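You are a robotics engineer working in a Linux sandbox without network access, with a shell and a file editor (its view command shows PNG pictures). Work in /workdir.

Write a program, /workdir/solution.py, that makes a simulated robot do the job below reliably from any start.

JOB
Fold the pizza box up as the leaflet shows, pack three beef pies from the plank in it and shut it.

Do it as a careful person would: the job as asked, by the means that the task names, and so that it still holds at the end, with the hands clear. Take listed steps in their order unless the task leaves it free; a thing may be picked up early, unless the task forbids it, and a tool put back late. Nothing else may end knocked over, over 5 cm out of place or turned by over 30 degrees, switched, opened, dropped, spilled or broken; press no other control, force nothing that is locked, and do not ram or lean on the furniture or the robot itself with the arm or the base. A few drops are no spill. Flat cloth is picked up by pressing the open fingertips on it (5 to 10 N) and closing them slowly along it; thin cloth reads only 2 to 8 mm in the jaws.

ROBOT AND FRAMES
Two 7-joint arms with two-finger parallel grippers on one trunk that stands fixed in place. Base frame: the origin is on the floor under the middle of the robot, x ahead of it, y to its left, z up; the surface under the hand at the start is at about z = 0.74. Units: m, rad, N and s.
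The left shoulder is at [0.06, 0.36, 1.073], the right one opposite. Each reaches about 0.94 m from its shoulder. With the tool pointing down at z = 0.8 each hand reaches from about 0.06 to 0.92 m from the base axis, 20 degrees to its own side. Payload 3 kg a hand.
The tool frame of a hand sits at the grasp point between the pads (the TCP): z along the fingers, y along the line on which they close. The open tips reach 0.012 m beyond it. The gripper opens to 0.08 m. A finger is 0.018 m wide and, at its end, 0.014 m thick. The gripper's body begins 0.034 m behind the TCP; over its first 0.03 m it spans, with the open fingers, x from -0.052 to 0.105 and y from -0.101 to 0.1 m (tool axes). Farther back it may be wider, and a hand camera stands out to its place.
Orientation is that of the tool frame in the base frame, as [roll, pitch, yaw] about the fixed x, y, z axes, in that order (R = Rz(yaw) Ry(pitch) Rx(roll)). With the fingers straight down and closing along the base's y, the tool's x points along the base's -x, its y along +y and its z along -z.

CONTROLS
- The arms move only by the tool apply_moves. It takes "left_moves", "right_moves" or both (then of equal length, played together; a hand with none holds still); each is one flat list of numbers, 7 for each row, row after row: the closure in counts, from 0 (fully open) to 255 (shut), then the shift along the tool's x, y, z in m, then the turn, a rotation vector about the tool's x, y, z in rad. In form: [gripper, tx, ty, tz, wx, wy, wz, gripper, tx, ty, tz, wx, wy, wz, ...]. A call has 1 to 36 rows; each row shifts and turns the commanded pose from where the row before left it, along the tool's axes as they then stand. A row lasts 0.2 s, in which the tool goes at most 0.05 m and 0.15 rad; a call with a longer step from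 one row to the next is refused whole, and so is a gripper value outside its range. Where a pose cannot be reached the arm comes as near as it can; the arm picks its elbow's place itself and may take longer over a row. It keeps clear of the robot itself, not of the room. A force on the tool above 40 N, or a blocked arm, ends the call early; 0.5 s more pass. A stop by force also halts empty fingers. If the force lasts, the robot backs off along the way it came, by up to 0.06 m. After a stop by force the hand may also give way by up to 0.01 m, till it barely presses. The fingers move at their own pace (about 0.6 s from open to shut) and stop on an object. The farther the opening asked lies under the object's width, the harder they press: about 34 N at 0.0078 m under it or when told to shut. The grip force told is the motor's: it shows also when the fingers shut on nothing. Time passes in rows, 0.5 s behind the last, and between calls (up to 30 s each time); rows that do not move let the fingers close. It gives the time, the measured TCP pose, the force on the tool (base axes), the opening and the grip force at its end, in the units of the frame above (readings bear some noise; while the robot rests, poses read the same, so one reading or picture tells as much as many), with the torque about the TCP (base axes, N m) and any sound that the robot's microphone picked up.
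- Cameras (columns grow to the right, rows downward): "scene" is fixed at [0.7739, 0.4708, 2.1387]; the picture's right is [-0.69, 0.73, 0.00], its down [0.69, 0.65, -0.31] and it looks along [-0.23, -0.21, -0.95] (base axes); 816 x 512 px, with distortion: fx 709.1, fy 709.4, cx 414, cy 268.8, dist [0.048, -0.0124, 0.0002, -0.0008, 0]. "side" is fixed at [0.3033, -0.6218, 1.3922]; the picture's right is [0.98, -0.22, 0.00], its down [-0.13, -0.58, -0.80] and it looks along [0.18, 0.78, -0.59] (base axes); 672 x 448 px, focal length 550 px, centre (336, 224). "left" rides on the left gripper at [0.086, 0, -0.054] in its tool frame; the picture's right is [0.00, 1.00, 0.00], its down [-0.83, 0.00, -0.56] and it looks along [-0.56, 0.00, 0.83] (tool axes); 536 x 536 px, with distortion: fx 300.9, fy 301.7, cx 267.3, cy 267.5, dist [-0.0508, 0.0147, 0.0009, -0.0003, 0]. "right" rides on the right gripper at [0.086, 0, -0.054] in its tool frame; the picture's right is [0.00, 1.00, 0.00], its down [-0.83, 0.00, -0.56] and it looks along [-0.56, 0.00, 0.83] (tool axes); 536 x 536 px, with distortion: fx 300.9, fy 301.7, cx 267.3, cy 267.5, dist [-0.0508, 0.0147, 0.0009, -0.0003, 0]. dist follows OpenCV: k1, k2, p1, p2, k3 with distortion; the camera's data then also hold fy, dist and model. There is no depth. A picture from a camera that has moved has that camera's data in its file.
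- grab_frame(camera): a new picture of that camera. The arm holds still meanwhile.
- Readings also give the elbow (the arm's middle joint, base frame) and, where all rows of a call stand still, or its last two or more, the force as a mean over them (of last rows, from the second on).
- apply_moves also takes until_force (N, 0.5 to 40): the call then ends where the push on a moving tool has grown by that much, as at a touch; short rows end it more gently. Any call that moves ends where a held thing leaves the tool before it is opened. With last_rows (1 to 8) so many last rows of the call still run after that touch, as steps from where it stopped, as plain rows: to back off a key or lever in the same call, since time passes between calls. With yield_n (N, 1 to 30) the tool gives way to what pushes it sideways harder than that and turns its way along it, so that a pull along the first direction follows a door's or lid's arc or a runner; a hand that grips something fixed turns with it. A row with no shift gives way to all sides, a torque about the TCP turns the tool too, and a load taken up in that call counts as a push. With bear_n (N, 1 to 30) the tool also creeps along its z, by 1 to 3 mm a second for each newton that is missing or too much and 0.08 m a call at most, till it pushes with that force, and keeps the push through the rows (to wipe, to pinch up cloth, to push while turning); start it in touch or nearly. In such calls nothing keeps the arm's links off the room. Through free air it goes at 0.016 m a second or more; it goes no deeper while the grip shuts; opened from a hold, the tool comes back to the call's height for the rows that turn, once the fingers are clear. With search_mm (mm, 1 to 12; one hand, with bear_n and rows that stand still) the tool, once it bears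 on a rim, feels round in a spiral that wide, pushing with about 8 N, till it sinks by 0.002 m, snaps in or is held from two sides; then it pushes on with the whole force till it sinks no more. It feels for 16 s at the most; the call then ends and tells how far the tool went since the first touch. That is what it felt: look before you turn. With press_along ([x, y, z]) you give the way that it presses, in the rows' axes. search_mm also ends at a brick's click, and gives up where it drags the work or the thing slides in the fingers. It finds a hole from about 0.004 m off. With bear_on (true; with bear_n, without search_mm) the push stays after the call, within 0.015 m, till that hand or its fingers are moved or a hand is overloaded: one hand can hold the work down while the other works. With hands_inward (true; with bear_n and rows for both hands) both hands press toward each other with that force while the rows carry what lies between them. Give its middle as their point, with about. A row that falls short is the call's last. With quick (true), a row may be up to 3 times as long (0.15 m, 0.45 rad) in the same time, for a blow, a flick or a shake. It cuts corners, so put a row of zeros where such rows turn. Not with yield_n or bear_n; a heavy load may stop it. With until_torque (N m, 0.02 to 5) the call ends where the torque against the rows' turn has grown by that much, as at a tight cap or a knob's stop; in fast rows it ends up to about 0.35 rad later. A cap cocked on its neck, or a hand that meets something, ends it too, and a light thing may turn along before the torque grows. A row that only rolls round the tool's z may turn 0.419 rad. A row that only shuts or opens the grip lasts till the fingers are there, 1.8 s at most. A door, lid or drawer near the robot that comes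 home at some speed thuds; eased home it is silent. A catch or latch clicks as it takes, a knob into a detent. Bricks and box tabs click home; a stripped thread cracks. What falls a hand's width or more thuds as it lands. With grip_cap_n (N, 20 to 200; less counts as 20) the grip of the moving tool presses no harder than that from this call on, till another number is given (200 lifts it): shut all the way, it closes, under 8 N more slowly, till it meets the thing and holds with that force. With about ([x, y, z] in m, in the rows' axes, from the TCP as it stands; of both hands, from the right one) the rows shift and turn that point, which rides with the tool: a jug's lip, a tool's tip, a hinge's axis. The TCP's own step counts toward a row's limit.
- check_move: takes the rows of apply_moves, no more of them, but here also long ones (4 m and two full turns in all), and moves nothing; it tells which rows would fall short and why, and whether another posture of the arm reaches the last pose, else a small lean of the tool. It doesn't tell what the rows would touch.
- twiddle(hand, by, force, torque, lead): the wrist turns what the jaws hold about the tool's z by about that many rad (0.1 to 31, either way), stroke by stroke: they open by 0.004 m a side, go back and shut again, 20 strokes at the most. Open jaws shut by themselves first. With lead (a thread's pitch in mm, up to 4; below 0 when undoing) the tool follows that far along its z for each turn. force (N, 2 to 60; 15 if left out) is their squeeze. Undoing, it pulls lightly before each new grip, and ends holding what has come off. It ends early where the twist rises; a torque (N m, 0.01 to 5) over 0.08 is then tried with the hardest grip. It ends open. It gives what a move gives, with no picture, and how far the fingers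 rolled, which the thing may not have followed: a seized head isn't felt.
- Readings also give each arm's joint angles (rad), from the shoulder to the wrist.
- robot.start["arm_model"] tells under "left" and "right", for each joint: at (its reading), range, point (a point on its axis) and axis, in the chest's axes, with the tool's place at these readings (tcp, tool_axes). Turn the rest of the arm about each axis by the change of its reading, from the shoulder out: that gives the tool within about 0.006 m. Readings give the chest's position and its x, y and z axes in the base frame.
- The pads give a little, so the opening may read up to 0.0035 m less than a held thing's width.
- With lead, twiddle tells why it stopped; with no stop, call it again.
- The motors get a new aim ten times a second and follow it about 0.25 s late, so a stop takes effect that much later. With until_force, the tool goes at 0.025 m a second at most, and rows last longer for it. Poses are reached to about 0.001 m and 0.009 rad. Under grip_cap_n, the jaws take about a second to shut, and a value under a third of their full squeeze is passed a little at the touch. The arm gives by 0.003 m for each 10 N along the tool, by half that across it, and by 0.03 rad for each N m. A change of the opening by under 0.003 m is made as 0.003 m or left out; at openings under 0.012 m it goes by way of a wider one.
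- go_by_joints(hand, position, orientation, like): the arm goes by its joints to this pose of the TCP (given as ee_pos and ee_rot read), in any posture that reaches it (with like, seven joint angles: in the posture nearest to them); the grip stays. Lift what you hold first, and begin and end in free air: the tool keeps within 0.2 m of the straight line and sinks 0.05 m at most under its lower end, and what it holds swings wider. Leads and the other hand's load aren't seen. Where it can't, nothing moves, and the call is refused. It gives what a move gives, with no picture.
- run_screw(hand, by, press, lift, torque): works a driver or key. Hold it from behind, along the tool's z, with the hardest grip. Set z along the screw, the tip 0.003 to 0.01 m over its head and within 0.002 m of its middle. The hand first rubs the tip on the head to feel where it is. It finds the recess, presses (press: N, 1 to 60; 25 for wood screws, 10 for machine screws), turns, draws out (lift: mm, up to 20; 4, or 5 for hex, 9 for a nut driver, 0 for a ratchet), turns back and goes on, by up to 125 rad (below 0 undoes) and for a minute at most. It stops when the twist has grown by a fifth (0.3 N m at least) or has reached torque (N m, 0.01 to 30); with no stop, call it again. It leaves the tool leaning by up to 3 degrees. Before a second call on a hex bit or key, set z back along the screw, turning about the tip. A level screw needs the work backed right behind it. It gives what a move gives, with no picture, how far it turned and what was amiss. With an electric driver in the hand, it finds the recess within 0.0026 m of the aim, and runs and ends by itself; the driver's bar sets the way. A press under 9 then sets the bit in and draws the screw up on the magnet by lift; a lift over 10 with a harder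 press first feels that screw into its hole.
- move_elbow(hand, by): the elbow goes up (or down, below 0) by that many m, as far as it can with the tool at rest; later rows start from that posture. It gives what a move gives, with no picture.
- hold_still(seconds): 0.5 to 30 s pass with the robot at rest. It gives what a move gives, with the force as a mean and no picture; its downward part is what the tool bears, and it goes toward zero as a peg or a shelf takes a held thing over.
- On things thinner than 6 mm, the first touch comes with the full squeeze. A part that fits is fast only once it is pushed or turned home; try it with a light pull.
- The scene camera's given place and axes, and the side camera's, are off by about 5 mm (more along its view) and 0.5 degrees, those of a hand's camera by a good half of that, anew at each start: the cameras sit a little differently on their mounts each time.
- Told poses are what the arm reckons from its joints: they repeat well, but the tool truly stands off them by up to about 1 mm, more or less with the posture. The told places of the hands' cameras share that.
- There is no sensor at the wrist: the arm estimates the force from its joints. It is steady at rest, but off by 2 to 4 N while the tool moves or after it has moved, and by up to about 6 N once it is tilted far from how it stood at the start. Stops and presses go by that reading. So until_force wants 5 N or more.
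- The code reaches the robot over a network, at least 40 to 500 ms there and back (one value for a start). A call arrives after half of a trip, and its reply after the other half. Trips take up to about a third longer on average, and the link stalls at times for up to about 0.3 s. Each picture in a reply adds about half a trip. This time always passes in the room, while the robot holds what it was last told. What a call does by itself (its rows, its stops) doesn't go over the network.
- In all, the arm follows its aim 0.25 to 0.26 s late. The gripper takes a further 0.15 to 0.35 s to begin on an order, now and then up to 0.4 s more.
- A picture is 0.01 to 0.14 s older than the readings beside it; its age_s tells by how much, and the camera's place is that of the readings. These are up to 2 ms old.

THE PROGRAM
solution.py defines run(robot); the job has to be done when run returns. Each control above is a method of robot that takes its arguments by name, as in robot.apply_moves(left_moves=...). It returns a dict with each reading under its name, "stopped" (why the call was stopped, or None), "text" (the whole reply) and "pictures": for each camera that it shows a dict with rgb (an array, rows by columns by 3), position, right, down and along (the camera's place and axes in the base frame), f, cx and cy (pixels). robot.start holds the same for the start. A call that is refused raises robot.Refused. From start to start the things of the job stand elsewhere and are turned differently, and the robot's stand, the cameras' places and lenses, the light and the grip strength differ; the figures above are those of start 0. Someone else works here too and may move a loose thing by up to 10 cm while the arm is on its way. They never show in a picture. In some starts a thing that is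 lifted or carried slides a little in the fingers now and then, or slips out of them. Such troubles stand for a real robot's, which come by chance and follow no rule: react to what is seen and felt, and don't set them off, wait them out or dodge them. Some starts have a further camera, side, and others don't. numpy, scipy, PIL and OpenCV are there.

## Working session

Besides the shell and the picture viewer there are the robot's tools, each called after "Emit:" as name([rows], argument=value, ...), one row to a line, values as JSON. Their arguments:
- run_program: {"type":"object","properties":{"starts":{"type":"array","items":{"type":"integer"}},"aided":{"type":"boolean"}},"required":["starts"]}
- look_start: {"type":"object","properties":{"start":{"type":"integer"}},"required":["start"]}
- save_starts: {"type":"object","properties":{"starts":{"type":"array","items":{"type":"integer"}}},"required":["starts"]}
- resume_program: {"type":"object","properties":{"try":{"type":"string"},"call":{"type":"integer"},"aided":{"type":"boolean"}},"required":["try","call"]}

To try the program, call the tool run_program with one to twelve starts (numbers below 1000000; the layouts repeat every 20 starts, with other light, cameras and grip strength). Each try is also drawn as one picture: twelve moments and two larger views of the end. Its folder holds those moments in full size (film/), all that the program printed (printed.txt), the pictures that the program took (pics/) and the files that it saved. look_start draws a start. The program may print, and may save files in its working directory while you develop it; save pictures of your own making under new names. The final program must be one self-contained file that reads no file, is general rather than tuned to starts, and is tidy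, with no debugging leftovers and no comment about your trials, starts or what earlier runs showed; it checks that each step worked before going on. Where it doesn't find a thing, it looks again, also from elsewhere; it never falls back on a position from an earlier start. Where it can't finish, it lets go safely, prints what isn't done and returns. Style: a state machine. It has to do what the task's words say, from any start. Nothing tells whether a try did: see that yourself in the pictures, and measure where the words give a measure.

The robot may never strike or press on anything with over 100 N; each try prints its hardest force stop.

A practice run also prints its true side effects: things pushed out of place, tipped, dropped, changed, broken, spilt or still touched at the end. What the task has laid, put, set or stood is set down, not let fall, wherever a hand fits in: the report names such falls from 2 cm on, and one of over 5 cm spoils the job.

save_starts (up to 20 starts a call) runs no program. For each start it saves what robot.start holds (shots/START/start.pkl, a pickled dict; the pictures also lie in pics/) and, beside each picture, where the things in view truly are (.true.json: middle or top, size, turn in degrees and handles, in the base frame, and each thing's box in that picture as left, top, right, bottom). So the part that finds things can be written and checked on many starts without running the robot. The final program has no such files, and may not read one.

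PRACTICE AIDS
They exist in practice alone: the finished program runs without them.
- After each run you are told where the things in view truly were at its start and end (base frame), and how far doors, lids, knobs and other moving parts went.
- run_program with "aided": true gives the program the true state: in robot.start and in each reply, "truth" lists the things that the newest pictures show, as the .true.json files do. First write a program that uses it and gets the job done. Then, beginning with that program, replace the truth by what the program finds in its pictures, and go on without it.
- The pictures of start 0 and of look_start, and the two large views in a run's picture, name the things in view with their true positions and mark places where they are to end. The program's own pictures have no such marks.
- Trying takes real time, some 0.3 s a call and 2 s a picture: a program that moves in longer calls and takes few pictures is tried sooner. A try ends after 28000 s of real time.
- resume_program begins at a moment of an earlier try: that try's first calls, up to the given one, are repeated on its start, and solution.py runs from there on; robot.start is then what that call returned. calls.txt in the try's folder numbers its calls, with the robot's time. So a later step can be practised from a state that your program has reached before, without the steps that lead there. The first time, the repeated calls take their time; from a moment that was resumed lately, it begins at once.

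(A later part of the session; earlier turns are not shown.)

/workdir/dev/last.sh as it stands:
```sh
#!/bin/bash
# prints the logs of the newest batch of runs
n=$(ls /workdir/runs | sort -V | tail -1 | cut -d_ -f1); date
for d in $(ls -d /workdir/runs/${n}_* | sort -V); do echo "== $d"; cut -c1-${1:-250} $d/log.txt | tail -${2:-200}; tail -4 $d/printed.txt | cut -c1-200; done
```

Emit:
run_program(starts=[30,34,27,42,31,25], aided=true)

```text
start 30: the program ran to its end; ended at 572 s after 251 calls; force stops 2, the hardest at 40 N; side effects: none; picture: runs/107_start30/film.png
truly, at the start (base frame, m): pizza box middle [0.606, 0.196, 0.741], turned 171.0 degrees; beef pie middle [0.68, 0.505, 0.766], turned -94.0 degrees; pizza box inside top [0.606, 0.194, 0.743], turned 171.0 degrees; beef pie middle [0.581, 0.499, 0.766], turned -54.0 degrees; beef pie middle [0.484, 0.517, 0.766], turned -14.0 degrees; pizza box back wall middle [0.588, 0.077, 0.741], turned to -0.0 degrees (shut 90.0, open 0.0); pizza box right back ear middle [0.474, 0.095, 0.741], turned to 0.0 degrees (shut 90.0, open 0.0); pizza box right side middle [0.492, 0.214, 0.741], turned to 0.0 degrees (shut 90.0, open 0.0); pizza box left back ear middle [0.702, 0.06, 0.741], turned to 0.0 degrees (shut 90.0, open 0.0); pizza box lid middle [0.57, -0.037, 0.741], turned to 0.0 degrees (shut 90.0, open 0.0); plank middle [0.581, 0.505, 0.746], turned 86.0 degrees; pizza box left side middle [0.72, 0.178, 0.741], turned to 0.0 degrees (shut 90.0, open 0.0); pizza box right front ear middle [0.511, 0.335, 0.741], turned to -0.0 degrees (shut 90.0, open 0.0); pizza box right lid wing middle [0.465, -0.024, 0.741], turned to 0.0 degrees (shut 90.0, open 0.0); pizza box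 left lid wing middle [0.674, -0.057, 0.741], turned to 0.0 degrees (shut 90.0, open 0.0); pizza box front wall middle [0.625, 0.315, 0.741], turned to -0.0 degrees (shut 90.0, open 0.0)
truly, at the end (base frame, m): pizza box middle [0.526, -0.026, 0.741], turned 177.0 degrees; beef pie middle [0.68, 0.505, 0.766], turned -94.0 degrees; pizza box inside top [0.526, -0.028, 0.743], turned 177.0 degrees; beef pie middle [0.581, 0.499, 0.766], turned -54.0 degrees; beef pie middle [0.484, 0.517, 0.766], turned -14.0 degrees; pizza box wall top middle [0.53, 0.067, 0.79], turned to 79.8 degrees (shut 90.0, open 0.0); pizza box inner wall middle [0.53, 0.063, 0.767], turned to 99.2 degrees (shut 90.0, open 0.0); pizza box front wall middle [0.531, 0.071, 0.766], turned to 89.5 degrees (shut 90.0, open 0.0); pizza box right front ear middle [0.468, 0.07, 0.766], turned to 89.6 degrees (shut 90.0, open 0.0); pizza box left front ear middle [0.593, 0.064, 0.766], turned to 89.6 degrees (shut 90.0, open 0.0); pizza box lid middle [0.515, -0.262, 0.742], turned to -0.1 degrees (shut 90.0, open 0.0); pizza box right side middle [0.434, -0.022, 0.766], turned to 88.7 degrees (shut 90.0, open 0.0); pizza box left lid wing middle [0.615, -0.27, 0.755], turned to 45.9 degrees (shut 90.0, open 0.0); pizza box left side middle [0.618, -0.03, 0.766], turned to 88.7 degrees (shut 90.0, open 0.0); pizza box back wall middle [0.521, -0.147, 0.742], turned to 0.0 degrees (shut 90.0, open 0.0); pizza box right lid wing middle [0.409, -0.261, 0.742], turned to 1.2 degrees (shut 90.0, open 0.0)
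truly, parts that move: pizza box back wall turns from 90 (shut) to 0 (open) degrees: -0 at the start, -0.6 to 1.8 on the way, 0 at the end; pizza box right back ear turns from 90 (shut) to 0 (open) degrees: 0 at the start, -1.3 to 157 on the way, 91 at the end; pizza box right side turns from 90 (shut) to 0 (open) degrees: 0 at the start, 0 to 135.3 on the way, 88.7 at the end; pizza box left back ear turns from 90 (shut) to 0 (open) degrees: 0 at the start, -5.5 to 156.3 on the way, 90.3 at the end; pizza box lid turns from 90 (shut) to 0 (open) degrees: 0 at the start, -0.7 to 0.2 on the way, -0.1 at the end; pizza box left side turns from 90 (shut) to 0 (open) degrees: 0 at the start, 0 to 138.2 on the way, 88.7 at the end; pizza box right front ear turns from 90 (shut) to 0 (open) degrees: -0 at the start, -1.3 to 157.5 on the way, 89.6 at the end; pizza box right lid wing turns from 90 (shut) to 0 (open) degrees: 0 at the start, 0 to 1.3 on the way, 1.2 at the end
While sliding the card within reach: stopped in row 7 (left hand): the force on the tool passed its limit at 40 N (the readings are from after the stop); the commanded pose is now the measured one
While folding the front ears: stopped in row 12 (right hand): the force on the tool passed its limit at 40 N (the readings are from after the stop); the commanded pose is now the measured one
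While lifting the wings: the fingers did not meet both edges of the card
Not finished: lifting the wings did not succeed, and the steps after it are not done.

start 34: the program ran to its end; ended at 719 s after 368 calls; force stops 1, the hardest at 40 N; side effects: none; picture: runs/107_start34/film.png
truly, at the start (base frame, m): pizza box middle [0.496, 0.024, 0.741], turned 152.0 degrees; beef pie middle [0.583, 0.506, 0.766], turned -123.0 degrees; pizza box inside top [0.495, 0.022, 0.743], turned 152.0 degrees; beef pie middle [0.506, 0.325, 0.766], turned 157.0 degrees; beef pie middle [0.533, 0.42, 0.766], turned -163.0 degrees; plank middle [0.539, 0.418, 0.746], turned -23.0 degrees; pizza box right side middle [0.394, 0.078, 0.741], turned to 0.0 degrees (shut 90.0, open 0.0); pizza box back wall middle [0.44, -0.083, 0.741], turned to -0.0 degrees (shut 90.0, open 0.0); pizza box front wall middle [0.553, 0.131, 0.741], turned to -0.0 degrees (shut 90.0, open 0.0); pizza box left side middle [0.598, -0.03, 0.741], turned to 0.0 degrees (shut 90.0, open 0.0); pizza box wall top middle [0.566, 0.155, 0.741], turned to -0.0 degrees (shut 90.0, open 0.0); pizza box right back ear middle [0.338, -0.028, 0.741], turned to 0.0 degrees (shut 90.0, open 0.0); pizza box right front ear middle [0.451, 0.186, 0.741], turned to -0.0 degrees (shut 90.0, open 0.0); pizza box left back ear middle [0.542, -0.136, 0.741], turned to 0.0 degrees (shut 90.0, open 0.0); pizza box inner wall middle [0.578, 0.179, 0.741], turned to 0.0 degrees (shut 90.0, open 0.0); pizza box left front ear middle [0.656, 0.078, 0.741], turned to -0.0 degrees (shut 90.0, open 0.0)
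truly, at the end (base frame, m): pizza box middle [0.422, 0.03, 0.741], turned -174.0 degrees; beef pie middle [0.379, 0.06, 0.757], turned 162.0 degrees; pizza box inside top [0.422, 0.028, 0.743], turned -174.0 degrees; beef pie middle [0.461, 0.066, 0.757], turned 177.0 degrees; beef pie middle [0.427, 0.001, 0.757], turned 152.0 degrees; pizza box wall top middle [0.413, 0.123, 0.79], turned to 81.3 degrees (shut 90.0, open 0.0); pizza box lid middle [0.422, 0.025, 0.79], turned to 89.6 degrees (shut 90.0, open 0.0); pizza box lid flap middle [0.414, 0.113, 0.77], turned to 99.7 degrees (shut 90.0, open 0.0); pizza box inner wall middle [0.413, 0.119, 0.767], turned to 97.8 degrees (shut 90.0, open 0.0); pizza box front wall middle [0.413, 0.126, 0.766], turned to 89.5 degrees (shut 90.0, open 0.0); pizza box right front ear middle [0.351, 0.117, 0.766], turned to 89.6 degrees (shut 90.0, open 0.0); pizza box left front ear middle [0.475, 0.129, 0.766], turned to 89.6 degrees (shut 90.0, open 0.0); pizza box right lid wing middle [0.335, 0.02, 0.771], turned to 87.6 degrees (shut 90.0, open 0.0); pizza box left lid wing middle [0.509, 0.037, 0.771], turned to 87.6 degrees (shut 90.0, open 0.0); pizza box back wall middle [0.431, -0.066, 0.766], turned to 90.3 degrees (shut 90.0, open 0.0); pizza box right side middle [0.331, 0.021, 0.766], turned to 89.1 degrees (shut 90.0, open 0.0)
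truly, parts that move: pizza box right side turns from 90 (shut) to 0 (open) degrees: 0 at the start, 0 to 135.5 on the way, 89.1 at the end; pizza box back wall turns from 90 (shut) to 0 (open) degrees: -0 at the start, -0.6 to 90.5 on the way, 90.3 at the end; pizza box front wall turns from 90 (shut) to 0 (open) degrees: -0 at the start, -0.2 to 90.6 on the way, 89.5 at the end; pizza box left side turns from 90 (shut) to 0 (open) degrees: 0 at the start, 0 to 137 on the way, 89.1 at the end; pizza box wall top turns from 90 (shut) to 0 (open) degrees: -0 at the start, -0.2 to 88.4 on the way, 81.3 at the end; pizza box right back ear turns from 90 (shut) to 0 (open) degrees: 0 at the start, -1.6 to 155.8 on the way, 89.4 at the end; pizza box right front ear turns from 90 (shut) to 0 (open) degrees: -0 at the start, -1.6 to 155.2 on the way, 89.6 at the end; pizza box left back ear turns from 90 (shut) to 0 (open) degrees: 0 at the start, -3.7 to 157.2 on the way, 89.8 at the end
While folding the wings: stopped in row 6 (left hand): the arm was blocked (hand on something outside); the commanded pose is now the measured one
While letting go: out of reach
While folding the wings: stopped in row 3 (left hand): the force on the tool passed its limit at 40 N (the readings are from after the stop); the commanded pose is now the measured one
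The box is folded, packed and shut.

start 27: the program ran to its end; ended at 560 s after 230 calls; force stops 2, the hardest at 43 N; side effects: none; picture: runs/107_start27/film.png
truly, at the start (base frame, m): pizza box middle [0.418, -0.062, 0.741], turned -167.0 degrees; beef pie middle [0.47, 0.28, 0.766], turned 64.0 degrees; pizza box inside top [0.419, -0.064, 0.743], turned -167.0 degrees; beef pie middle [0.524, 0.468, 0.766], turned -16.0 degrees; beef pie middle [0.508, 0.37, 0.766], turned 24.0 degrees; plank middle [0.502, 0.372, 0.746], turned 164.0 degrees; pizza box front wall middle [0.391, 0.055, 0.741], turned to -0.0 degrees (shut 90.0, open 0.0); pizza box right side middle [0.306, -0.089, 0.741], turned to 0.0 degrees (shut 90.0, open 0.0); pizza box wall top middle [0.384, 0.082, 0.741], turned to -0.0 degrees (shut 90.0, open 0.0); pizza box left side middle [0.531, -0.036, 0.741], turned to 0.0 degrees (shut 90.0, open 0.0); pizza box inner wall middle [0.378, 0.108, 0.741], turned to 0.0 degrees (shut 90.0, open 0.0); pizza box right front ear middle [0.278, 0.03, 0.741], turned to -0.0 degrees (shut 90.0, open 0.0); pizza box left front ear middle [0.503, 0.083, 0.741], turned to -0.0 degrees (shut 90.0, open 0.0); pizza box back wall middle [0.446, -0.18, 0.741], turned to -0.0 degrees (shut 90.0, open 0.0); pizza box right back ear middle [0.334, -0.206, 0.741], turned to 0.0 degrees (shut 90.0, open 0.0); pizza box left back ear middle [0.558, -0.153, 0.741], turned to 0.0 degrees (shut 90.0, open 0.0)
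truly, at the end (base frame, m): pizza box middle [0.431, -0.026, 0.741], turned -175.0 degrees; beef pie middle [0.47, 0.28, 0.766], turned 64.0 degrees; pizza box inside top [0.431, -0.028, 0.743], turned -175.0 degrees; beef pie middle [0.524, 0.468, 0.766], turned -16.0 degrees; beef pie middle [0.508, 0.37, 0.766], turned 24.0 degrees; pizza box lid middle [0.45, -0.261, 0.741], turned to 0.0 degrees (shut 90.0, open 0.0); pizza box back wall middle [0.441, -0.146, 0.741], turned to -0.0 degrees (shut 90.0, open 0.0); pizza box right back ear middle [0.374, -0.124, 0.766], turned to 91.1 degrees (shut 90.0, open 0.0); pizza box left back ear middle [0.503, -0.113, 0.766], turned to 90.6 degrees (shut 90.0, open 0.0); pizza box left lid wing middle [0.551, -0.256, 0.754], turned to 42.1 degrees (shut 90.0, open 0.0); pizza box right lid wing middle [0.348, -0.273, 0.751], turned to 31.4 degrees (shut 90.0, open 0.0); pizza box lid flap middle [0.46, -0.372, 0.742], turned to 0.4 degrees (shut 90.0, open 0.0); pizza box right side middle [0.339, -0.033, 0.766], turned to 88.7 degrees (shut 90.0, open 0.0); pizza box left side middle [0.523, -0.018, 0.766], turned to 88.7 degrees (shut 90.0, open 0.0); pizza box inner wall middle [0.424, 0.064, 0.767], turned to 98.8 degrees (shut 90.0, open 0.0); pizza box wall top middle [0.423, 0.067, 0.79], turned to 80.3 degrees (shut 90.0, open 0.0)
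truly, parts that move: pizza box front wall turns from 90 (shut) to 0 (open) degrees: -0 at the start, -0 to 90.6 on the way, 89.5 at the end; pizza box right side turns from 90 (shut) to 0 (open) degrees: 0 at the start, 0 to 135.7 on the way, 88.7 at the end; pizza box wall top turns from 90 (shut) to 0 (open) degrees: -0 at the start, -0.2 to 91.3 on the way, 80.3 at the end; pizza box left side turns from 90 (shut) to 0 (open) degrees: 0 at the start, -0.1 to 138.9 on the way, 88.7 at the end; pizza box inner wall turns from 90 (shut) to 0 (open) degrees: 0 at the start, 0 to 108.2 on the way, 98.8 at the end; pizza box right front ear turns from 90 (shut) to 0 (open) degrees: -0 at the start, -1.8 to 156.4 on the way, 89.6 at the end; pizza box left front ear turns from 90 (shut) to 0 (open) degrees: -0 at the start, -6.5 to 157.3 on the way, 89.6 at the end; pizza box back wall turns from 90 (shut) to 0 (open) degrees: -0 at the start, -0.7 to 2 on the way, -0 at the end
While folding the wings: stopped in row 6 (left hand): the force on the tool passed its limit at 40 N (the readings are from after the stop); the commanded pose is now the measured one
While letting go: stopped in row 2 (left hand): the arm was blocked (arm near the other arm); the commanded pose is now the measured one
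While letting go: out of reach
While letting go: stopped in row 1 (left hand): the arm was blocked (hand on the other arm); the commanded pose is now the measured one
While folding the wings: stopped in row 2 (right hand): the arm was blocked; the commanded pose is now the measured one
While letting go: out of reach
While letting go: stopped in row 1 (left hand): the arm was blocked (hand on the other arm); the commanded pose is now the measured one
While finding the box: stopped in row 2 (right hand): the arm was blocked; the commanded pose is now the measured one
While letting go: out of reach
While finding the box: the box is not to be seen
While letting go: out of reach
While folding the wings: stopped in row 6 (left hand): the force on the tool passed its limit at 43 N (the readings are from after the stop); the commanded pose is now the measured one
While letting go: stopped in row 1 (left hand): the arm was blocked (hand on something outside); the commanded pose is now the measured one
While letting go: stopped in row 3 (left hand): the arm was blocked (arm near the other arm); the commanded pose is now the measured one

start 42: the program ran to its end; ended at 867 s after 399 calls; force stops 1, the hardest at 40 N; side effects: none; picture: runs/107_start42/film.png
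truly, at the start (base frame, m): pizza box middle [0.652, 0.174, 0.741], turned 174.0 degrees; beef pie middle [0.641, 0.607, 0.766], turned 166.0 degrees; pizza box inside top [0.652, 0.172, 0.743], turned 174.0 degrees; beef pie middle [0.544, 0.626, 0.766], turned 126.0 degrees; beef pie middle [0.446, 0.621, 0.766], turned 86.0 degrees; pizza box right back ear middle [0.524, 0.067, 0.741], turned to 0.0 degrees (shut 90.0, open 0.0); pizza box right lid wing middle [0.52, -0.052, 0.741], turned to 0.0 degrees (shut 90.0, open 0.0); pizza box right side middle [0.537, 0.187, 0.741], turned to 0.0 degrees (shut 90.0, open 0.0); pizza box back wall middle [0.639, 0.054, 0.741], turned to -0.0 degrees (shut 90.0, open 0.0); pizza box lid middle [0.626, -0.061, 0.741], turned to 0.0 degrees (shut 90.0, open 0.0); pizza box right front ear middle [0.551, 0.309, 0.741], turned to -0.0 degrees (shut 90.0, open 0.0); pizza box lid flap middle [0.613, -0.171, 0.741], turned to 0.0 degrees (shut 90.0, open 0.0); plank middle [0.544, 0.62, 0.746], turned -94.0 degrees; pizza box left back ear middle [0.753, 0.042, 0.741], turned to 0.0 degrees (shut 90.0, open 0.0); pizza box left lid wing middle [0.73, -0.076, 0.741], turned to 0.0 degrees (shut 90.0, open 0.0); pizza box front wall middle [0.666, 0.294, 0.741], turned to -0.0 degrees (shut 90.0, open 0.0)
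truly, at the end (base frame, m): pizza box middle [0.494, 0.026, 0.741], turned -179.0 degrees; pizza box inside top [0.494, 0.024, 0.743], turned -179.0 degrees; beef pie middle [0.537, 0.061, 0.757], turned 37.0 degrees; beef pie middle [0.497, -0.002, 0.757], turned -3.0 degrees; pizza box wall top middle [0.492, 0.119, 0.79], turned to 80.1 degrees (shut 90.0, open 0.0); pizza box lid middle [0.494, 0.021, 0.789], turned to 89.8 degrees (shut 90.0, open 0.0); pizza box lid flap middle [0.492, 0.11, 0.77], turned to 97.0 degrees (shut 90.0, open 0.0); pizza box inner wall middle [0.492, 0.116, 0.767], turned to 98.9 degrees (shut 90.0, open 0.0); pizza box front wall middle [0.492, 0.123, 0.766], turned to 89.5 degrees (shut 90.0, open 0.0); pizza box left front ear middle [0.554, 0.121, 0.766], turned to 89.6 degrees (shut 90.0, open 0.0); pizza box right front ear middle [0.429, 0.118, 0.766], turned to 89.6 degrees (shut 90.0, open 0.0); pizza box left lid wing middle [0.581, 0.026, 0.771], turned to 87.6 degrees (shut 90.0, open 0.0); pizza box right lid wing middle [0.406, 0.023, 0.771], turned to 87.6 degrees (shut 90.0, open 0.0); pizza box back wall middle [0.496, -0.071, 0.766], turned to 90.3 degrees (shut 90.0, open 0.0); pizza box left side middle [0.585, 0.028, 0.766], turned to 89.1 degrees (shut 90.0, open 0.0); pizza box right side middle [0.402, 0.024, 0.766], turned to 89.1 degrees (shut 90.0, open 0.0)
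truly, parts that move: pizza box right back ear turns from 90 (shut) to 0 (open) degrees: 0 at the start, -2.8 to 157.9 on the way, 88.8 at the end; pizza box right lid wing turns from 90 (shut) to 0 (open) degrees: 0 at the start, 0 to 94 on the way, 87.6 at the end; pizza box right side turns from 90 (shut) to 0 (open) degrees: 0 at the start, 0 to 136.4 on the way, 89.1 at the end; pizza box back wall turns from 90 (shut) to 0 (open) degrees: -0 at the start, -4.6 to 90.5 on the way, 90.3 at the end; pizza box lid turns from 90 (shut) to 0 (open) degrees: 0 at the start, -0.2 to 89.8 on the way, 89.8 at the end; pizza box right front ear turns from 90 (shut) to 0 (open) degrees: -0 at the start, -2.7 to 156.3 on the way, 89.6 at the end; pizza box lid flap turns from 90 (shut) to 0 (open) degrees: 0 at the start, -0.3 to 171.9 on the way, 97 at the end; pizza box left back ear turns from 90 (shut) to 0 (open) degrees: 0 at the start, -4.6 to 157.6 on the way, 89.8 at the end
While rolling the front wall over: stopped in row 7 (left hand): the force on the tool passed its limit at 40 N (the readings are from after the stop); the commanded pose is now the measured one
The box is folded, packed and shut.

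start 31: the program ran to its end; ended at 825 s after 381 calls; force stops 0; side effects: none; picture: runs/107_start31/film.png
truly, at the start (base frame, m): pizza box middle [0.67, 0.063, 0.741], turned 142.0 degrees; beef pie middle [0.676, 0.449, 0.766], turned -50.0 degrees; pizza box inside top [0.669, 0.061, 0.743], turned 142.0 degrees; beef pie middle [0.578, 0.462, 0.766], turned -10.0 degrees; beef pie middle [0.774, 0.46, 0.766], turned -90.0 degrees; pizza box right back ear middle [0.506, 0.038, 0.741], turned to 0.0 degrees (shut 90.0, open 0.0); pizza box right lid wing middle [0.44, -0.062, 0.741], turned to 0.0 degrees (shut 90.0, open 0.0); pizza box back wall middle [0.597, -0.033, 0.741], turned to -0.0 degrees (shut 90.0, open 0.0); pizza box right side middle [0.579, 0.133, 0.741], turned to 0.0 degrees (shut 90.0, open 0.0); pizza box lid middle [0.526, -0.124, 0.741], turned to 0.0 degrees (shut 90.0, open 0.0); pizza box lid flap middle [0.458, -0.212, 0.741], turned to 0.0 degrees (shut 90.0, open 0.0); pizza box left back ear middle [0.688, -0.103, 0.741], turned to 0.0 degrees (shut 90.0, open 0.0); pizza box left lid wing middle [0.608, -0.191, 0.741], turned to 0.0 degrees (shut 90.0, open 0.0); pizza box right front ear middle [0.654, 0.23, 0.741], turned to -0.0 degrees (shut 90.0, open 0.0); plank middle [0.676, 0.455, 0.746], turned 90.0 degrees; pizza box left side middle [0.762, -0.008, 0.741], turned to 0.0 degrees (shut 90.0, open 0.0)
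truly, at the end (base frame, m): pizza box middle [0.558, 0.028, 0.741], turned 180.0 degrees; beef pie middle [0.518, 0.061, 0.757], turned -140.0 degrees; pizza box inside top [0.558, 0.026, 0.743], turned 180.0 degrees; beef pie middle [0.601, 0.061, 0.757], turned 180.0 degrees; beef pie middle [0.56, 0.0, 0.757], turned -100.0 degrees; pizza box wall top middle [0.558, 0.121, 0.79], turned to 79.6 degrees (shut 90.0, open 0.0); pizza box lid middle [0.558, 0.023, 0.789], turned to 89.7 degrees (shut 90.0, open 0.0); pizza box lid flap middle [0.558, 0.111, 0.769], turned to 99.9 degrees (shut 90.0, open 0.0); pizza box inner wall middle [0.558, 0.118, 0.767], turned to 99.4 degrees (shut 90.0, open 0.0); pizza box front wall middle [0.558, 0.125, 0.766], turned to 89.5 degrees (shut 90.0, open 0.0); pizza box right front ear middle [0.496, 0.121, 0.766], turned to 89.6 degrees (shut 90.0, open 0.0); pizza box left front ear middle [0.621, 0.121, 0.766], turned to 89.6 degrees (shut 90.0, open 0.0); pizza box right lid wing middle [0.471, 0.027, 0.77], turned to 87.6 degrees (shut 90.0, open 0.0); pizza box left lid wing middle [0.646, 0.026, 0.77], turned to 87.6 degrees (shut 90.0, open 0.0); pizza box right side middle [0.467, 0.028, 0.766], turned to 89.1 degrees (shut 90.0, open 0.0); pizza box left side middle [0.65, 0.028, 0.766], turned to 89.1 degrees (shut 90.0, open 0.0)
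truly, parts that move: pizza box right back ear turns from 90 (shut) to 0 (open) degrees: 0 at the start, -1.7 to 156.3 on the way, 90.2 at the end; pizza box right lid wing turns from 90 (shut) to 0 (open) degrees: 0 at the start, 0 to 93.7 on the way, 87.6 at the end; pizza box back wall turns from 90 (shut) to 0 (open) degrees: -0 at the start, -0.6 to 90.5 on the way, 90.5 at the end; pizza box right side turns from 90 (shut) to 0 (open) degrees: 0 at the start, 0 to 135.6 on the way, 89.1 at the end; pizza box lid turns from 90 (shut) to 0 (open) degrees: 0 at the start, -2 to 89.7 on the way, 89.7 at the end; pizza box lid flap turns from 90 (shut) to 0 (open) degrees: 0 at the start, 0 to 170.8 on the way, 99.9 at the end; pizza box left back ear turns from 90 (shut) to 0 (open) degrees: 0 at the start, -6.8 to 157.7 on the way, 90.6 at the end; pizza box left lid wing turns from 90 (shut) to 0 (open) degrees: 0 at the start, 0 to 93.2 on the way, 87.6 at the end
The box is folded, packed and shut.

start 25: the program ran to its end; ended at 952 s after 454 calls; force stops 1, the hardest at 40 N; side effects: none; picture: runs/107_start25/film.png
truly, at the start (base frame, m): pizza box middle [0.467, 0.005, 0.741], turned 159.0 degrees; beef pie middle [0.364, 0.327, 0.766], turned 92.0 degrees; pizza box inside top [0.467, 0.003, 0.743], turned 159.0 degrees; beef pie middle [0.462, 0.342, 0.766], turned 132.0 degrees; beef pie middle [0.56, 0.333, 0.766], turned 172.0 degrees; pizza box left side middle [0.575, -0.036, 0.741], turned to 0.0 degrees (shut 90.0, open 0.0); pizza box left front ear middle [0.618, 0.079, 0.741], turned to -0.0 degrees (shut 90.0, open 0.0); pizza box left back ear middle [0.533, -0.149, 0.741], turned to 0.0 degrees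 (shut 90.0, open 0.0); plank middle [0.462, 0.336, 0.746], turned -88.0 degrees; box leaflet middle [0.855, -0.004, 0.873], turned -74.0 degrees; pizza box front wall middle [0.51, 0.118, 0.741], turned to -0.0 degrees (shut 90.0, open 0.0); pizza box wall top middle [0.519, 0.143, 0.741], turned to -0.0 degrees (shut 90.0, open 0.0); pizza box back wall middle [0.425, -0.109, 0.741], turned to -0.0 degrees (shut 90.0, open 0.0); pizza box inner wall middle [0.529, 0.168, 0.741], turned to 0.0 degrees (shut 90.0, open 0.0); pizza box right side middle [0.359, 0.045, 0.741], turned to 0.0 degrees (shut 90.0, open 0.0); pizza box left lid wing middle [0.482, -0.257, 0.741], turned to 0.0 degrees (shut 90.0, open 0.0)
truly, at the end (base frame, m): pizza box middle [0.44, 0.017, 0.741], turned 180.0 degrees; beef pie middle [0.4, 0.05, 0.757], turned 168.0 degrees; pizza box inside top [0.44, 0.015, 0.743], turned 180.0 degrees; beef pie middle [0.482, 0.05, 0.757], turned 91.0 degrees; beef pie middle [0.439, -0.012, 0.757], turned 134.0 degrees; pizza box wall top middle [0.441, 0.11, 0.79], turned to 79.3 degrees (shut 90.0, open 0.0); pizza box lid middle [0.44, 0.012, 0.79], turned to 89.5 degrees (shut 90.0, open 0.0); pizza box lid flap middle [0.441, 0.101, 0.77], turned to 97.0 degrees (shut 90.0, open 0.0); pizza box inner wall middle [0.441, 0.106, 0.767], turned to 99.7 degrees (shut 90.0, open 0.0); pizza box front wall middle [0.441, 0.113, 0.766], turned to 89.5 degrees (shut 90.0, open 0.0); pizza box right front ear middle [0.378, 0.111, 0.766], turned to 89.6 degrees (shut 90.0, open 0.0); pizza box left front ear middle [0.504, 0.109, 0.766], turned to 89.6 degrees (shut 90.0, open 0.0); pizza box right lid wing middle [0.353, 0.016, 0.771], turned to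 87.6 degrees (shut 90.0, open 0.0); pizza box left lid wing middle [0.528, 0.015, 0.771], turned to 87.6 degrees (shut 90.0, open 0.0); pizza box back wall middle [0.44, -0.08, 0.766], turned to 90.5 degrees (shut 90.0, open 0.0); pizza box right side middle [0.348, 0.017, 0.766], turned to 89.1 degrees (shut 90.0, open 0.0)
truly, parts that move: pizza box left side turns from 90 (shut) to 0 (open) degrees: 0 at the start, 0 to 137.5 on the way, 89.1 at the end; pizza box left front ear turns from 90 (shut) to 0 (open) degrees: -0 at the start, -4.4 to 155.8 on the way, 89.6 at the end; pizza box left back ear turns from 90 (shut) to 0 (open) degrees: 0 at the start, -4.6 to 156.4 on the way, 90 at the end; pizza box front wall turns from 90 (shut) to 0 (open) degrees: -0 at the start, -0.2 to 90.8 on the way, 89.5 at the end; pizza box wall top turns from 90 (shut) to 0 (open) degrees: -0 at the start, -0.2 to 92.7 on the way, 79.3 at the end; pizza box back wall turns from 90 (shut) to 0 (open) degrees: -0 at the start, -0.6 to 90.5 on the way, 90.5 at the end; pizza box inner wall turns from 90 (shut) to 0 (open) degrees: 0 at the start, 0 to 110.2 on the way, 99.7 at the end; pizza box right side turns from 90 (shut) to 0 (open) degrees: 0 at the start, 0 to 136 on the way, 89.1 at the end
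While folding the side walls: a flap has not come up
While rolling the front wall over: stopped in row 7 (left hand): the force on the tool passed its limit at 40 N (the readings are from after the stop); the commanded pose is now the measured one
While folding the wings: stopped in row 6 (right hand): the arm was blocked; the commanded pose is now the measured one
While letting go: stopped in row 6 (left hand): the arm was blocked (arm near the other arm); the commanded pose is now the measured one
While letting go: stopped in row 4 (left hand): the arm was blocked (arm near the other arm); the commanded pose is now the measured one
While folding the wings: stopped in row 6 (left hand): the arm was blocked (hand on something outside); the commanded pose is now the measured one
While letting go: out of reach
While letting go: out of reach
The box is folded, packed and shut.
```

```bash
cd /workdir; dev/last.sh 260
```

```text
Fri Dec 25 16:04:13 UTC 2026
== /workdir/runs/107_start25
calib         t=23 box 467 4 -20.8 
find          t=36 box 467 5 -20.8 nW=2
place         t=46 box 467 5 -20.8 
place         t=76 box 435 -18 -0.2 
  TROUBLE a flap has not come up
sides         t=109 box 439 -21 0.4 fS=6 nS=7
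sides         t=152 box 440 -20 0.3 fS=82 nS=80
back_ears     t=198 box 440 -20 0.4 fS=73 fBe=89 nS=74 nBe=93
front_ears    t=249 box 442 -19 0.3 fS=77 fFe=92 nS=77 nFe=96
front         t=291 box 444 -19 0.6 front=36 top=7 inner=34
STOP 318 set_top_strip/roll_front l[1 81 17] e[0 0 0] F[-1 1 1] w24.2 g9 elb 4 -9 y228 q3 0.0 0.1 inner=71 top=91
    stopped in row 7 (left hand): the force on the tool passed its limit at 40 N (the readings are from after the 
  TROUBLE stopped in row 7 (left hand): the force on the tool passed its limit at 40 N (th
roll          t=337 box 460 -14 -42.5 front=50 top=52 inner=44 lid=5 fS=82 fW=1 fBe=73 nS=80 !TRUE [ 0.6 -0.2 -0.1] nBe=79
roll          t=350 box 460 -14 -42.6 inner=48 flap=-0 !TRUE [ 0.1 -0.  -0.2] nBe=79
back_ears     t=387 box 465 -10 -40.8 flap=-2 fS=78 fBe=90 nBe=78
back_ears     t=424 box 468 -1 -43.3 flap=-5 nS=79 nBe=92
roll          t=492 box 468 1 -43.5 front=90 top=80 inner=99 flap=-7 fS=89 fFe=90 nS=89 nW=0 nFe=90 !TRUE [-0.1  0.3 -0.3] flap=-1
drag          t=521 box 435 -20 0.1 flap=-2
start_wings   t=545 box 435 -20 -0.2 fW=19 nW=20
STOP 565 fold_wings/wings r[-61 -294 71] e[0 0 0] F[0 -1 -1] w79.9 g0 elb 15 -10 y130 q3 0.1 0.9 
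    stopped in row 6 (right hand): the arm was blocked; the commanded pose is now the measured one right hand out of reach, approached as far as the arm can: row 5 (row 5: the arm would meet the other arm; short by 0.025 m and 0.0 rad) the right forearm leant 
  TROUBLE stopped in row 6 (right hand): the arm was blocked; the commanded pose is now th
STOP 567 back_out/let_go l[ 2 -182 27] e[0 0 0] F[1 0 1] w80.1 g0 elb 28 -10 y140 q3 0.1 0.9 
    stopped in row 6 (left hand): the arm was blocked (arm near the other arm); the commanded pose is now the meas the left forearm leant on something, up to 10 N
STOP 569 rise/let_go l[ 2 -182 54] e[0 0 0] F[-1 -1 1] w80.1 g0 elb 58 -10 y166 q3 0.3 0.9 
    stopped in row 4 (left hand): the arm was blocked (arm near the other arm); the commanded pose is now the meas
wings         t=582 box 438 -20 -0.7 lid=2 fW=43 nW=15
STOP 599 fold_wings/wings r[-94 -293 52] e[0 0 0] F[-0 0 -1] w79.6 g0 elb 63 -14 y159 q3 0.3 0.8 
    stopped in row 6 (left hand): the arm was blocked (hand on something outside); the commanded pose is now the m
  TROUBLE stopped in row 6 (left hand): the arm was blocked (hand on something outside); t
STOP 603 rise/let_go l[ 1 -181 132] e[0 0 0] F[0 -1 -0] w80.1 g0 elb 83 -13 y205 q3 0.5 0.8 
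     left hand out of reach, approached as far as the arm can: row 5 (row 5: the arm would meet the other arm; short by 0.018 m and 0.0 rad)
STOP 604 rise/let_go r[-94 -293 80] e[0 0 0] F[-1 0 -0] w79.6 g0 elb 82 30 y204 q3 0.5 0.8 
     right hand out of reach, approached as far as the arm can: row 3 (row 3: the arm would meet the other arm; short by 0.015 m and 0.0 rad)
STOP 605 view/look l[ 1 -181 150] e[0 0 0] F[2 1 1] w80.1 g0 r[-94 -293 120] e[0 0 0] F[-0 -1 0] w79.6 g0 elb 96 92 y217 q3 0.6 0.9 
     right hand out of reach, approached as far as the arm can: row 2 (row 2: the arm would meet the other arm; short by 0.029 m and 0.0 rad)
STOP 609 view/look l[ 0 -180 150] e[0 0 0] F[1 0 0] w80.1 g0 r[-94 -292 125] e[0 0 0] F[-2 1 -1] w79.6 g0 elb 96 96 y217 q3 0.6 0.9 
     right hand out of reach, approached as far as the arm can: row 1 (row 1: the arm would meet the other arm; short by 0.025 m and 0.0 rad)
wings         t=609 box 442 -24 -0.5 fBe=90 nW=18
wings         t=642 box 440 -23 0.4 nW=41
flap          t=694 box 441 -22 0.1 flap=104
lid_off_table t=734 box 441 -23 -0.0 back=13 !TRUE [-0.2  0.5 -0.3] flap=97
lid_up        t=776 box 441 -23 0.0 back=35 lid=8 !TRUE [-0.1  0.1 -0.3] flap=97
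pack          t=812 box 442 -24 0.0 flap=102
pack          t=849 box 441 -24 0.0 
pack          t=889 box 442 -24 0.0 flap=100
shut          t=920 box 441 23 -0.8 back=91 lid=74 fW=134 fBe=84 nW=89 nBe=84 !TRUE [ 0.4 -0.6 -0.2] fW=87
shut          t=930 box 440 24 -0.8 fW=88
press         t=951 box 440 17 -0.7 lid=88
While folding the wings: stopped in row 6 (left hand): the arm was blocked (hand on something outside); the commanded pose is now the measured one
While letting go: out of reach
While letting go: out of reach
The box is folded, packed and shut.
== /workdir/runs/107_start27
calib         t=26 box 419 -62 13.2 
find          t=38 box 419 -62 13.2 nFe=4
place         t=51 box 419 -62 13.2 nFe=6
place         t=79 box 436 -19 -0.1 nFe=0
place         t=103 box 435 -33 -0.0 
sides         t=151 box 438 -32 0.3 fS=83 fFe=-1 nS=81 nFe=-2
back_ears     t=203 box 438 -32 0.4 fS=76 fBe=90 nS=74 nBe=91
front_ears    t=258 box 438 -32 0.3 fFe=97 nS=77 nFe=96
front         t=303 box 439 -32 0.5 front=36 top=2 inner=37
  NOTE t=398 heard: click, click
roll          t=413 box 438 -31 0.6 front=90 top=80 inner=99 fS=89 fFe=90 nS=89 nFe=90
start_wings   t=441 box 437 -32 0.6 fW=16 nW=18
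STOP 454 fold_wings/wings r[93 -294 65] e[0 0 0] F[2 1 3] w80.0 g0 elb 50 -57 y146 q3 0.2 0.4 
    stopped in row 6 (left hand): the force on the tool passed its limit at 40 N (the readings are from after the  the left wrist leant on something, up to 32 N
  TROUBLE stopped in row 6 (left hand): the force on the tool passed its limit at 40 N (th
STOP 456 back_out/let_go l[ 1 -181 16] e[0 0 0] F[1 1 -1] w80.0 g0 elb 129 -57 y198 q3 0.7 0.4 
    stopped in row 2 (left hand): the arm was blocked (arm near the other arm); the commanded pose is now the meas the left wrist leant on something, up to 11 N
STOP 457 rise/let_go l[ 1 -181 23] e[0 0 0] F[1 -1 2] w80.0 g0 elb 134 -57 y203 q3 0.7 0.4 
     left hand out of reach, approached as far as the arm can: row 2 (row 2: the arm would meet the other arm; short by 0.008 m and 0.0 rad)
STOP 458 rise/let_go r[92 -294 64] e[0 0 0] F[1 2 0] w80.0 g0 elb 134 -57 y203 q3 0.7 0.4 
    stopped in row 1 (left hand): the arm was blocked (hand on the other arm); the commanded pose is now the measu
STOP 460 view/look l[ 1 -181 24] e[0 0 0] F[-1 -0 -1] w80.0 g0 r[92 -295 75] e[0 0 0] F[1 3 -1] w80.0 g0 elb 134 -54 y203 q3 0.7 0.5 
    stopped in row 2 (right hand): the arm was blocked; the commanded pose is now the measured one left hand out of reach, approached as far as the arm can: row 1 (row 1: the arm would meet the other arm; short by 0.032 m and 0.0 rad) the right forearm leant o
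  TROUBLE stopped in row 2 (right hand): the arm was blocked; the commanded pose is now th
STOP 461 rise/let_go l[ 1 -181 28] e[0 0 0] F[1 0 -1] w80.0 g0 elb 134 -54 y204 q3 0.7 0.5 
     left hand out of reach, approached as far as the arm can: row 2 (row 2: the arm would meet the other arm; short by 0.008 m and 0.0 rad) the left wrist leant on something, up to 4 N
STOP 462 rise/let_go r[92 -295 75] e[0 0 0] F[1 3 -1] w80.0 g0 elb 134 -54 y204 q3 0.7 0.5 
    stopped in row 1 (left hand): the arm was blocked (hand on the other arm); the commanded pose is now the measu the left wrist leant on something, up to 6 N
STOP 463 view/find l[-40 -252 28] e[0 0 0] F[0 0 0] w80.0 g0 r[52 -366 98] e[0 0 0] F[0 1 -1] w80.0 g0 elb 134 -47 y204 q3 0.7 0.5 
    stopped in row 2 (right hand): the arm was blocked; the commanded pose is now the measured one left hand out of reach, approached as far as the arm can: row 1 (row 1: the arm would meet the other arm; short by 0.032 m and 0.0 rad) the right forearm leant o
  TROUBLE stopped in row 2 (right hand): the arm was blocked; the commanded pose is now th
STOP 465 rise/let_go l[-40 -252 31] e[0 0 0] F[0 -0 -1] w80.0 g0 elb 134 -47 y205 q3 0.7 0.5 
     left hand out of reach, approached as far as the arm can: row 1 (row 1: the arm would meet the other arm; short by 0.003 m and 0.0 rad)
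  NOTE t=466 the right forearm leant on something, up to 24 N
STOP 467 view/look l[-40 -252 60] e[0 0 0] F[-1 1 -1] w80.0 g0 r[52 -366 150] e[0 0 0] F[1 2 0] w80.0 g0 elb 134 -23 y212 q3 0.7 0.6 
     left hand out of reach, approached as far as the arm can: row 1 (row 1: the arm would meet the other arm; short by 0.011 m and 0.0 rad)
STOP 471 view/look l[-40 -252 60] e[0 0 0] F[-0 1 1] w80.0 g0 r[52 -366 150] e[0 0 0] F[1 2 0] w80.0 g0 elb 87 -23 y181 q3 0.5 0.6 
     left hand out of reach, approached as far as the arm can: row 1 (row 1: the arm would meet the other arm; short by 0.03 m and 0.0 rad)
find          t=471 NOT SEEN
  TROUBLE the box is not to be seen
STOP 476 rise/let_go l[-40 -252 60] e[0 0 0] F[-0 1 2] w80.0 g0 elb 87 -23 y181 q3 0.5 0.6 
     left hand out of reach, approached as far as the arm can: row 1 (row 1: the arm would meet the other arm; short by 0.005 m and 0.0 rad)
STOP 479 view/find l[-159 -332 80] e[0 0 0] F[-1 -0 -1] w80.0 g0 r[-68 -446 177] e[0 0 0] F[1 2 1] w80.0 g0 elb 86 -9 y186 q3 0.5 0.6 
     left hand out of reach, approached as far as the arm can: row 1 (row 1: the arm would meet the other arm; short by 0.016 m and 0.0 rad)
search        t=479 NOT SEEN
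search        t=479 box 437 -32 0.7 
STOP 493 view/look l[ 1 -180 84] e[0 0 0] F[-1 2 -0] w80.0 g0 r[92 -295 177] e[0 0 0] F[1 2 1] w80.0 g0 elb 15 -9 y145 q3 0.1 0.6 
     left hand out of reach, approached as far as the arm can: row 1 (row 1: the arm would meet the other arm; short by 0.031 m and 0.0 rad)
STOP 495 view/look l[ 1 -180 84] e[0 0 0] F[-1 2 -0] w80.0 g0 r[92 -295 177] e[0 0 0] F[1 1 1] w80.0 g0 elb 15 -9 y145 q3 0.1 0.6 
     left hand out of reach, approached as far as the arm can: row 1 (row 1: the arm would meet the other arm; short by 0.033 m and 0.0 rad)
find          t=495 box 439 -33 0.6 fBe=92 nW=16 nBe=93
wings         t=537 box 430 -29 4.7 fW=41 nW=29
STOP 555 fold_wings/wings r[-92 -293 62] e[0 0 0] F[-1 2 0] w80.0 g0 elb 17 -7 y129 q3 0.1 0.7 
    stopped in row 6 (left hand): the force on the tool passed its limit at 43 N (the readings are from after the  the left forearm leant on something, up to 33 N
  TROUBLE stopped in row 6 (left hand): the force on the tool passed its limit at 43 N (th
STOP 556 back_out/let_go l[ 0 -179 16] e[0 0 0] F[-2 1 2] w80.0 g0 elb 18 -4 y129 q3 0.1 0.7 
    stopped in row 1 (left hand): the arm was blocked (hand on something outside); the commanded pose is now the m
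STOP 558 rise/let_go l[ 2 -179 28] e[0 0 0] F[0 -0 -2] w80.0 g0 elb 36 -4 y143 q3 0.2 0.7 
    stopped in row 3 (left hand): the arm was blocked (arm near the other arm); the commanded pose is now the meas
While letting go: out of reach
While folding the wings: stopped in row 6 (left hand): the force on the tool passed its limit at 43 N (the readings are from after the stop); the commanded pose is now the measured one
While letting go: stopped in row 1 (left hand): the arm was blocked (hand on something outside); the commanded pose is now the measured one
While letting go: stopped in row 3 (left hand): the arm was blocked (arm near the other arm); the commanded pose is now the measured one
== /workdir/runs/107_start30
calib         t=24 box 606 195 -9.1 
find          t=37 box 606 195 -9.0 
STOP 63 table_reaches/place l[0 -1 13] e[0 0 0] F[0 -0 0] w3.9 g0 elb 60 -3 y236 q3 0.3 -0.1 
    stopped in row 7 (left hand): the force on the tool passed its limit at 40 N (the readings are from after the 
  TROUBLE stopped in row 7 (left hand): the force on the tool passed its limit at 40 N (th
place         t=76 box 606 196 -9.0 
place         t=114 box 606 196 -9.0 
place         t=150 box 496 -19 -0.3 
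sides         t=197 box 497 -19 -0.5 fS=82 nS=80
back_ears     t=247 box 497 -19 -0.4 fS=75 fBe=91 nS=73 nBe=93
STOP 276 fold_ears/ears l[-45 106 36] e[0 0 0] F[0 -1 -1] w0.0 g24 elb 4 -27 y247 q3 -0.0 0.1 nFe=99 nS=88
    stopped in row 12 (right hand): the force on the tool passed its limit at 40 N (the readings are from after th
  TROUBLE stopped in row 12 (right hand): the force on the tool passed its limit at 40 N (
front_ears    t=292 box 499 -23 -0.3 fS=77 fFe=94 nS=78 nFe=55
front_ears    t=327 box 500 -22 -0.2 fFe=92 nS=76 nFe=96
front         t=368 box 502 -23 0.0 front=34 top=7 inner=35
  NOTE t=422 heard: click, click
roll          t=437 box 502 -22 -0.1 front=90 top=80 inner=99 fS=89 fFe=90 nS=89 nFe=90
start_wings   t=463 box 503 -22 -0.2 fW=21
start_wings   t=489 box 505 -23 -0.5 fW=30
start_wings   t=516 box 514 -25 -1.7 fW=39
  TROUBLE the fingers did not meet both edges of the card
start_wings   t=544 box 516 -24 -1.6 
start_wings   t=570 box 526 -26 -2.9 fW=44
While sliding the card within reach: stopped in row 7 (left hand): the force on the tool passed its limit at 40 N (the readings are from after the stop); the commanded pose is now the measured one
While folding the front ears: stopped in row 12 (right hand): the force on the tool passed its limit at 40 N (the readings are from after the stop); the commanded pose is now the measured one
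While lifting the wings: the fingers did not meet both edges of the card
Not finished: lifting the wings did not succeed, and the steps after it are not done.
== /workdir/runs/107_start31
STOP 24 view/find l[37 112 181] e[0 0 0] F[-1 0 1] w80.2 g0 r[20 -224 190] e[0 0 0] F[-0 1 -0] w80.2 g0 elb 10 8 y270 q3 -0.1 -0.0 
     left hand out of reach, approached as far as the arm can: row 22 (row 22: the arm is stretched; short by 0.005 m and 0.122 rad)
calib         t=24 box 671 63 -37.7 
find          t=35 box 671 63 -37.7 nW=3
place         t=82 box 671 63 -37.7 
place         t=122 box 555 -19 0.3 flap=2
sides         t=169 box 559 -18 0.2 fS=83 nS=80
back_ears     t=215 box 559 -18 0.3 fS=78 fBe=91 nS=73 nBe=91
front_ears    t=265 box 560 -18 0.2 fFe=97 nS=76 nFe=97
front         t=304 box 563 -18 0.3 front=32 top=6 inner=36
  NOTE t=356 heard: click, click
roll          t=371 box 564 -17 0.5 front=90 top=80 inner=99 fS=89 fFe=90 nS=89 nFe=90
start_wings   t=396 box 565 -17 0.6 flap=-0 fW=18 nW=16
wings         t=434 box 552 -13 6.4 fW=40
wings         t=467 box 544 -12 9.8 nW=35
wings         t=496 box 546 -13 10.1 nW=44
drag          t=520 box 556 -20 0.5 
flap          t=566 box 558 -20 0.4 flap=103
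lid_off_table t=604 box 558 -20 0.3 back=12 lid=-3
lid_up        t=645 box 558 -19 0.3 back=35 lid=6
pack          t=683 box 558 -19 0.3 flap=104
pack          t=722 box 558 -19 0.3 
pack          t=758 box 558 -19 0.4 
shut          t=789 box 559 29 -0.2 back=91 lid=74 fW=88 fBe=84 nW=85
shut          t=799 box 559 29 -0.1 nW=87
press         t=820 box 559 28 0.1 lid=87 nBe=85 !TRUE [ 0.8 -0.   0.1] lid=90
The box is folded, packed and shut.
== /workdir/runs/107_start34
calib         t=21 box 496 24 -28.3 
find          t=32 box 496 24 -28.3 
place         t=50 box 496 24 -28.3 
place         t=82 box 435 -18 -0.1 
sides         t=122 box 437 -17 -0.3 fS=81 nS=80
back_ears     t=166 box 437 -17 -0.2 fS=74 fBe=91 nS=73 nBe=91
front_ears    t=213 box 437 -17 -0.2 fS=77 fFe=96 nS=76 nFe=93
front         t=251 box 437 -17 -0.1 front=35 top=4 inner=36 nW=0
  NOTE t=302 heard: click, click
roll          t=315 box 437 -15 -0.3 front=90 top=80 inner=99 fS=89 fFe=90 nS=89 nW=2 nFe=90
start_wings   t=338 box 436 -15 -0.4 fW=17 nW=16
wings         t=376 box 422 -9 5.6 fW=41 nW=22
STOP 392 fold_wings/wings r[-94 -293 42] e[0 0 0] F[-1 -1 -1] w80.0 g0 elb 57 -14 y160 q3 0.3 0.5 
    stopped in row 6 (left hand): the arm was blocked (hand on something outside); the commanded pose is now the m
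  TROUBLE stopped in row 6 (left hand): the arm was blocked (hand on something outside); t
STOP 394 rise/let_go l[ 1 -181 109] e[0 0 0] F[-0 0 1] w80.0 g0 elb 67 -13 y195 q3 0.4 0.5 
     left hand out of reach, approached as far as the arm can: row 4 (row 4: the arm would meet the other arm; short by 0.005 m and 0.0 rad)
wings         t=405 box 425 -11 5.8 
STOP 426 rise/fold_wings r[-92 -293 114] e[0 0 0] F[2 0 -0] w80.0 g0 elb 59 37 y161 q3 0.3 0.5 
    stopped in row 3 (left hand): the force on the tool passed its limit at 40 N (the readings are from after the 
  TROUBLE stopped in row 3 (left hand): the force on the tool passed its limit at 40 N (th
wings         t=440 box 425 -11 6.4 nW=40
flap          t=486 box 426 -11 6.3 flap=103
lid_off_table t=521 box 425 -12 6.3 back=13 lid=-3
lid_up        t=562 box 426 -12 6.4 back=36 lid=6
pack          t=596 box 426 -12 6.3 
pack          t=631 box 426 -12 6.3 
pack          t=665 box 426 -12 6.3 
shut          t=692 box 422 38 5.6 back=91 lid=73 fW=88 fBe=84 nW=85 nBe=84
shut          t=700 box 422 38 5.6 nW=88
press         t=719 box 422 31 5.3 back=90 lid=87 !TRUE [ 0.2  0.7 -0.2] lid=90
While folding the wings: stopped in row 6 (left hand): the arm was blocked (hand on something outside); the commanded pose is now the measured one
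While letting go: out of reach
While folding the wings: stopped in row 3 (left hand): the force on the tool passed its limit at 40 N (the readings are from after the stop); the commanded pose is now the measured one
The box is folded, packed and shut.
== /workdir/runs/107_start42
calib         t=22 box 653 174 -6.5 
find          t=34 box 653 174 -6.5 
place         t=67 box 653 174 -6.5 
place         t=100 box 495 -19 -0.1 
sides         t=143 box 496 -17 -0.2 top=-4 fS=82 nS=81
back_ears     t=189 box 497 -18 -0.2 fS=75 fBe=90 nS=74 nBe=91
front_ears    t=236 box 497 -18 -0.2 fS=77 fFe=97 nFe=96
front         t=274 box 499 -18 -0.0 front=36 top=6 inner=32
STOP 301 set_top_strip/roll_front l[1 84 17] e[0 0 0] F[0 0 1] w25.4 g4 elb 1 -38 y230 q3 0.0 0.2 inner=66 top=94
    stopped in row 7 (left hand): the force on the tool passed its limit at 40 N (the readings are from after the 
  TROUBLE stopped in row 7 (left hand): the force on the tool passed its limit at 40 N (th
roll          t=318 box 513 2 -59.6 front=52 top=51 inner=39 fS=73 fW=-2 fBe=86 nS=81 !TRUE [-0.2  0.6  0.3] fS=81 nBe=80 lid=9
STOP 326 view/look l[64 21 198] e[0 0 0] F[0 -1 1] w79.9 g0 r[78 -270 199] e[0 0 0] F[0 1 0] w79.9 g0 elb 15 284 y242 q3 0.3 1.2 lid=2
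     right hand out of reach, approached as far as the arm can: row 20 (row 20: joint 4 at its end (1 is at the shoulder); short by 0.003 m and 0.035 rad)
roll          t=331 box 513 0 -60.0 front=50 top=53 inner=41 flap=2 fS=82 fW=4 !TRUE [-0.  -0.6 -0.1] nBe=80 lid=2
  NOTE t=441 heard: click, click
STOP 450 view/look l[67 23 198] e[0 0 0] F[-0 -0 -1] w79.9 g0 r[67 -268 196] e[0 0 0] F[-1 0 1] w79.9 g0 elb 40 292 y260 q3 0.5 1.2 
     right hand out of reach, approached as far as the arm can: row 21 (row 21: joint 4 at its end (1 is at the shoulder); short by 0.004 m and 0.052 rad)
roll          t=457 box 512 5 -60.3 front=90 top=80 inner=99 fS=89 fW=6 fFe=90 nS=89 nW=3 nFe=90 !TRUE [ 0.5 -0.4 -0.2] lid=2
drag          t=488 box 496 -21 0.0 flap=8 fW=8 !TRUE [ 0.3 -0.8 -0.1] nBe=82 lid=3 fW=1 flap=-0
start_wings   t=512 box 496 -20 -0.0 fW=22 nW=20 !TRUE [ 0.3 -0.  -0. ] lid=3 flap=0
wings         t=551 box 492 -17 1.9 flap=2 fW=42 nW=36
flap          t=601 box 493 -17 1.8 flap=104
lid_off_table t=640 box 494 -18 1.7 back=12 lid=2 !TRUE [ 0.4 -0.3 -0.1] flap=97
lid_up        t=680 box 494 -18 1.7 back=36 lid=6 nW=36 !TRUE [ 0.6  0.  -0.1] flap=97
find_pies     t=694 box 494 -18 1.7 flap=102
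pack          t=732 box 494 -18 1.7 flap=103 !TRUE [ 0.5 -0.  -0.1] flap=97
pack          t=769 box 494 -18 1.7 flap=105 !TRUE [ 0.5  0.  -0.1] flap=97
pack          t=807 box 494 -18 1.7  !TRUE [ 0.5 -0.  -0.1] flap=97
shut          t=837 box 493 31 1.1 back=91 lid=73 fW=89 nW=87 nBe=84 !TRUE [ 0.5 -1.2  0.1] flap=97
shut          t=846 box 493 32 1.2  !TRUE [ 0.7 -0.7  0.1] flap=97
press         t=866 box 494 26 1.3 lid=87 !TRUE [ 0.2 -0.1  0. ] lid=90 flap=97
While rolling the front wall over: stopped in row 7 (left hand): the force on the tool passed its limit at 40 N (the readings are from after the stop); the commanded pose is now the measured one
The box is folded, packed and shut.
```

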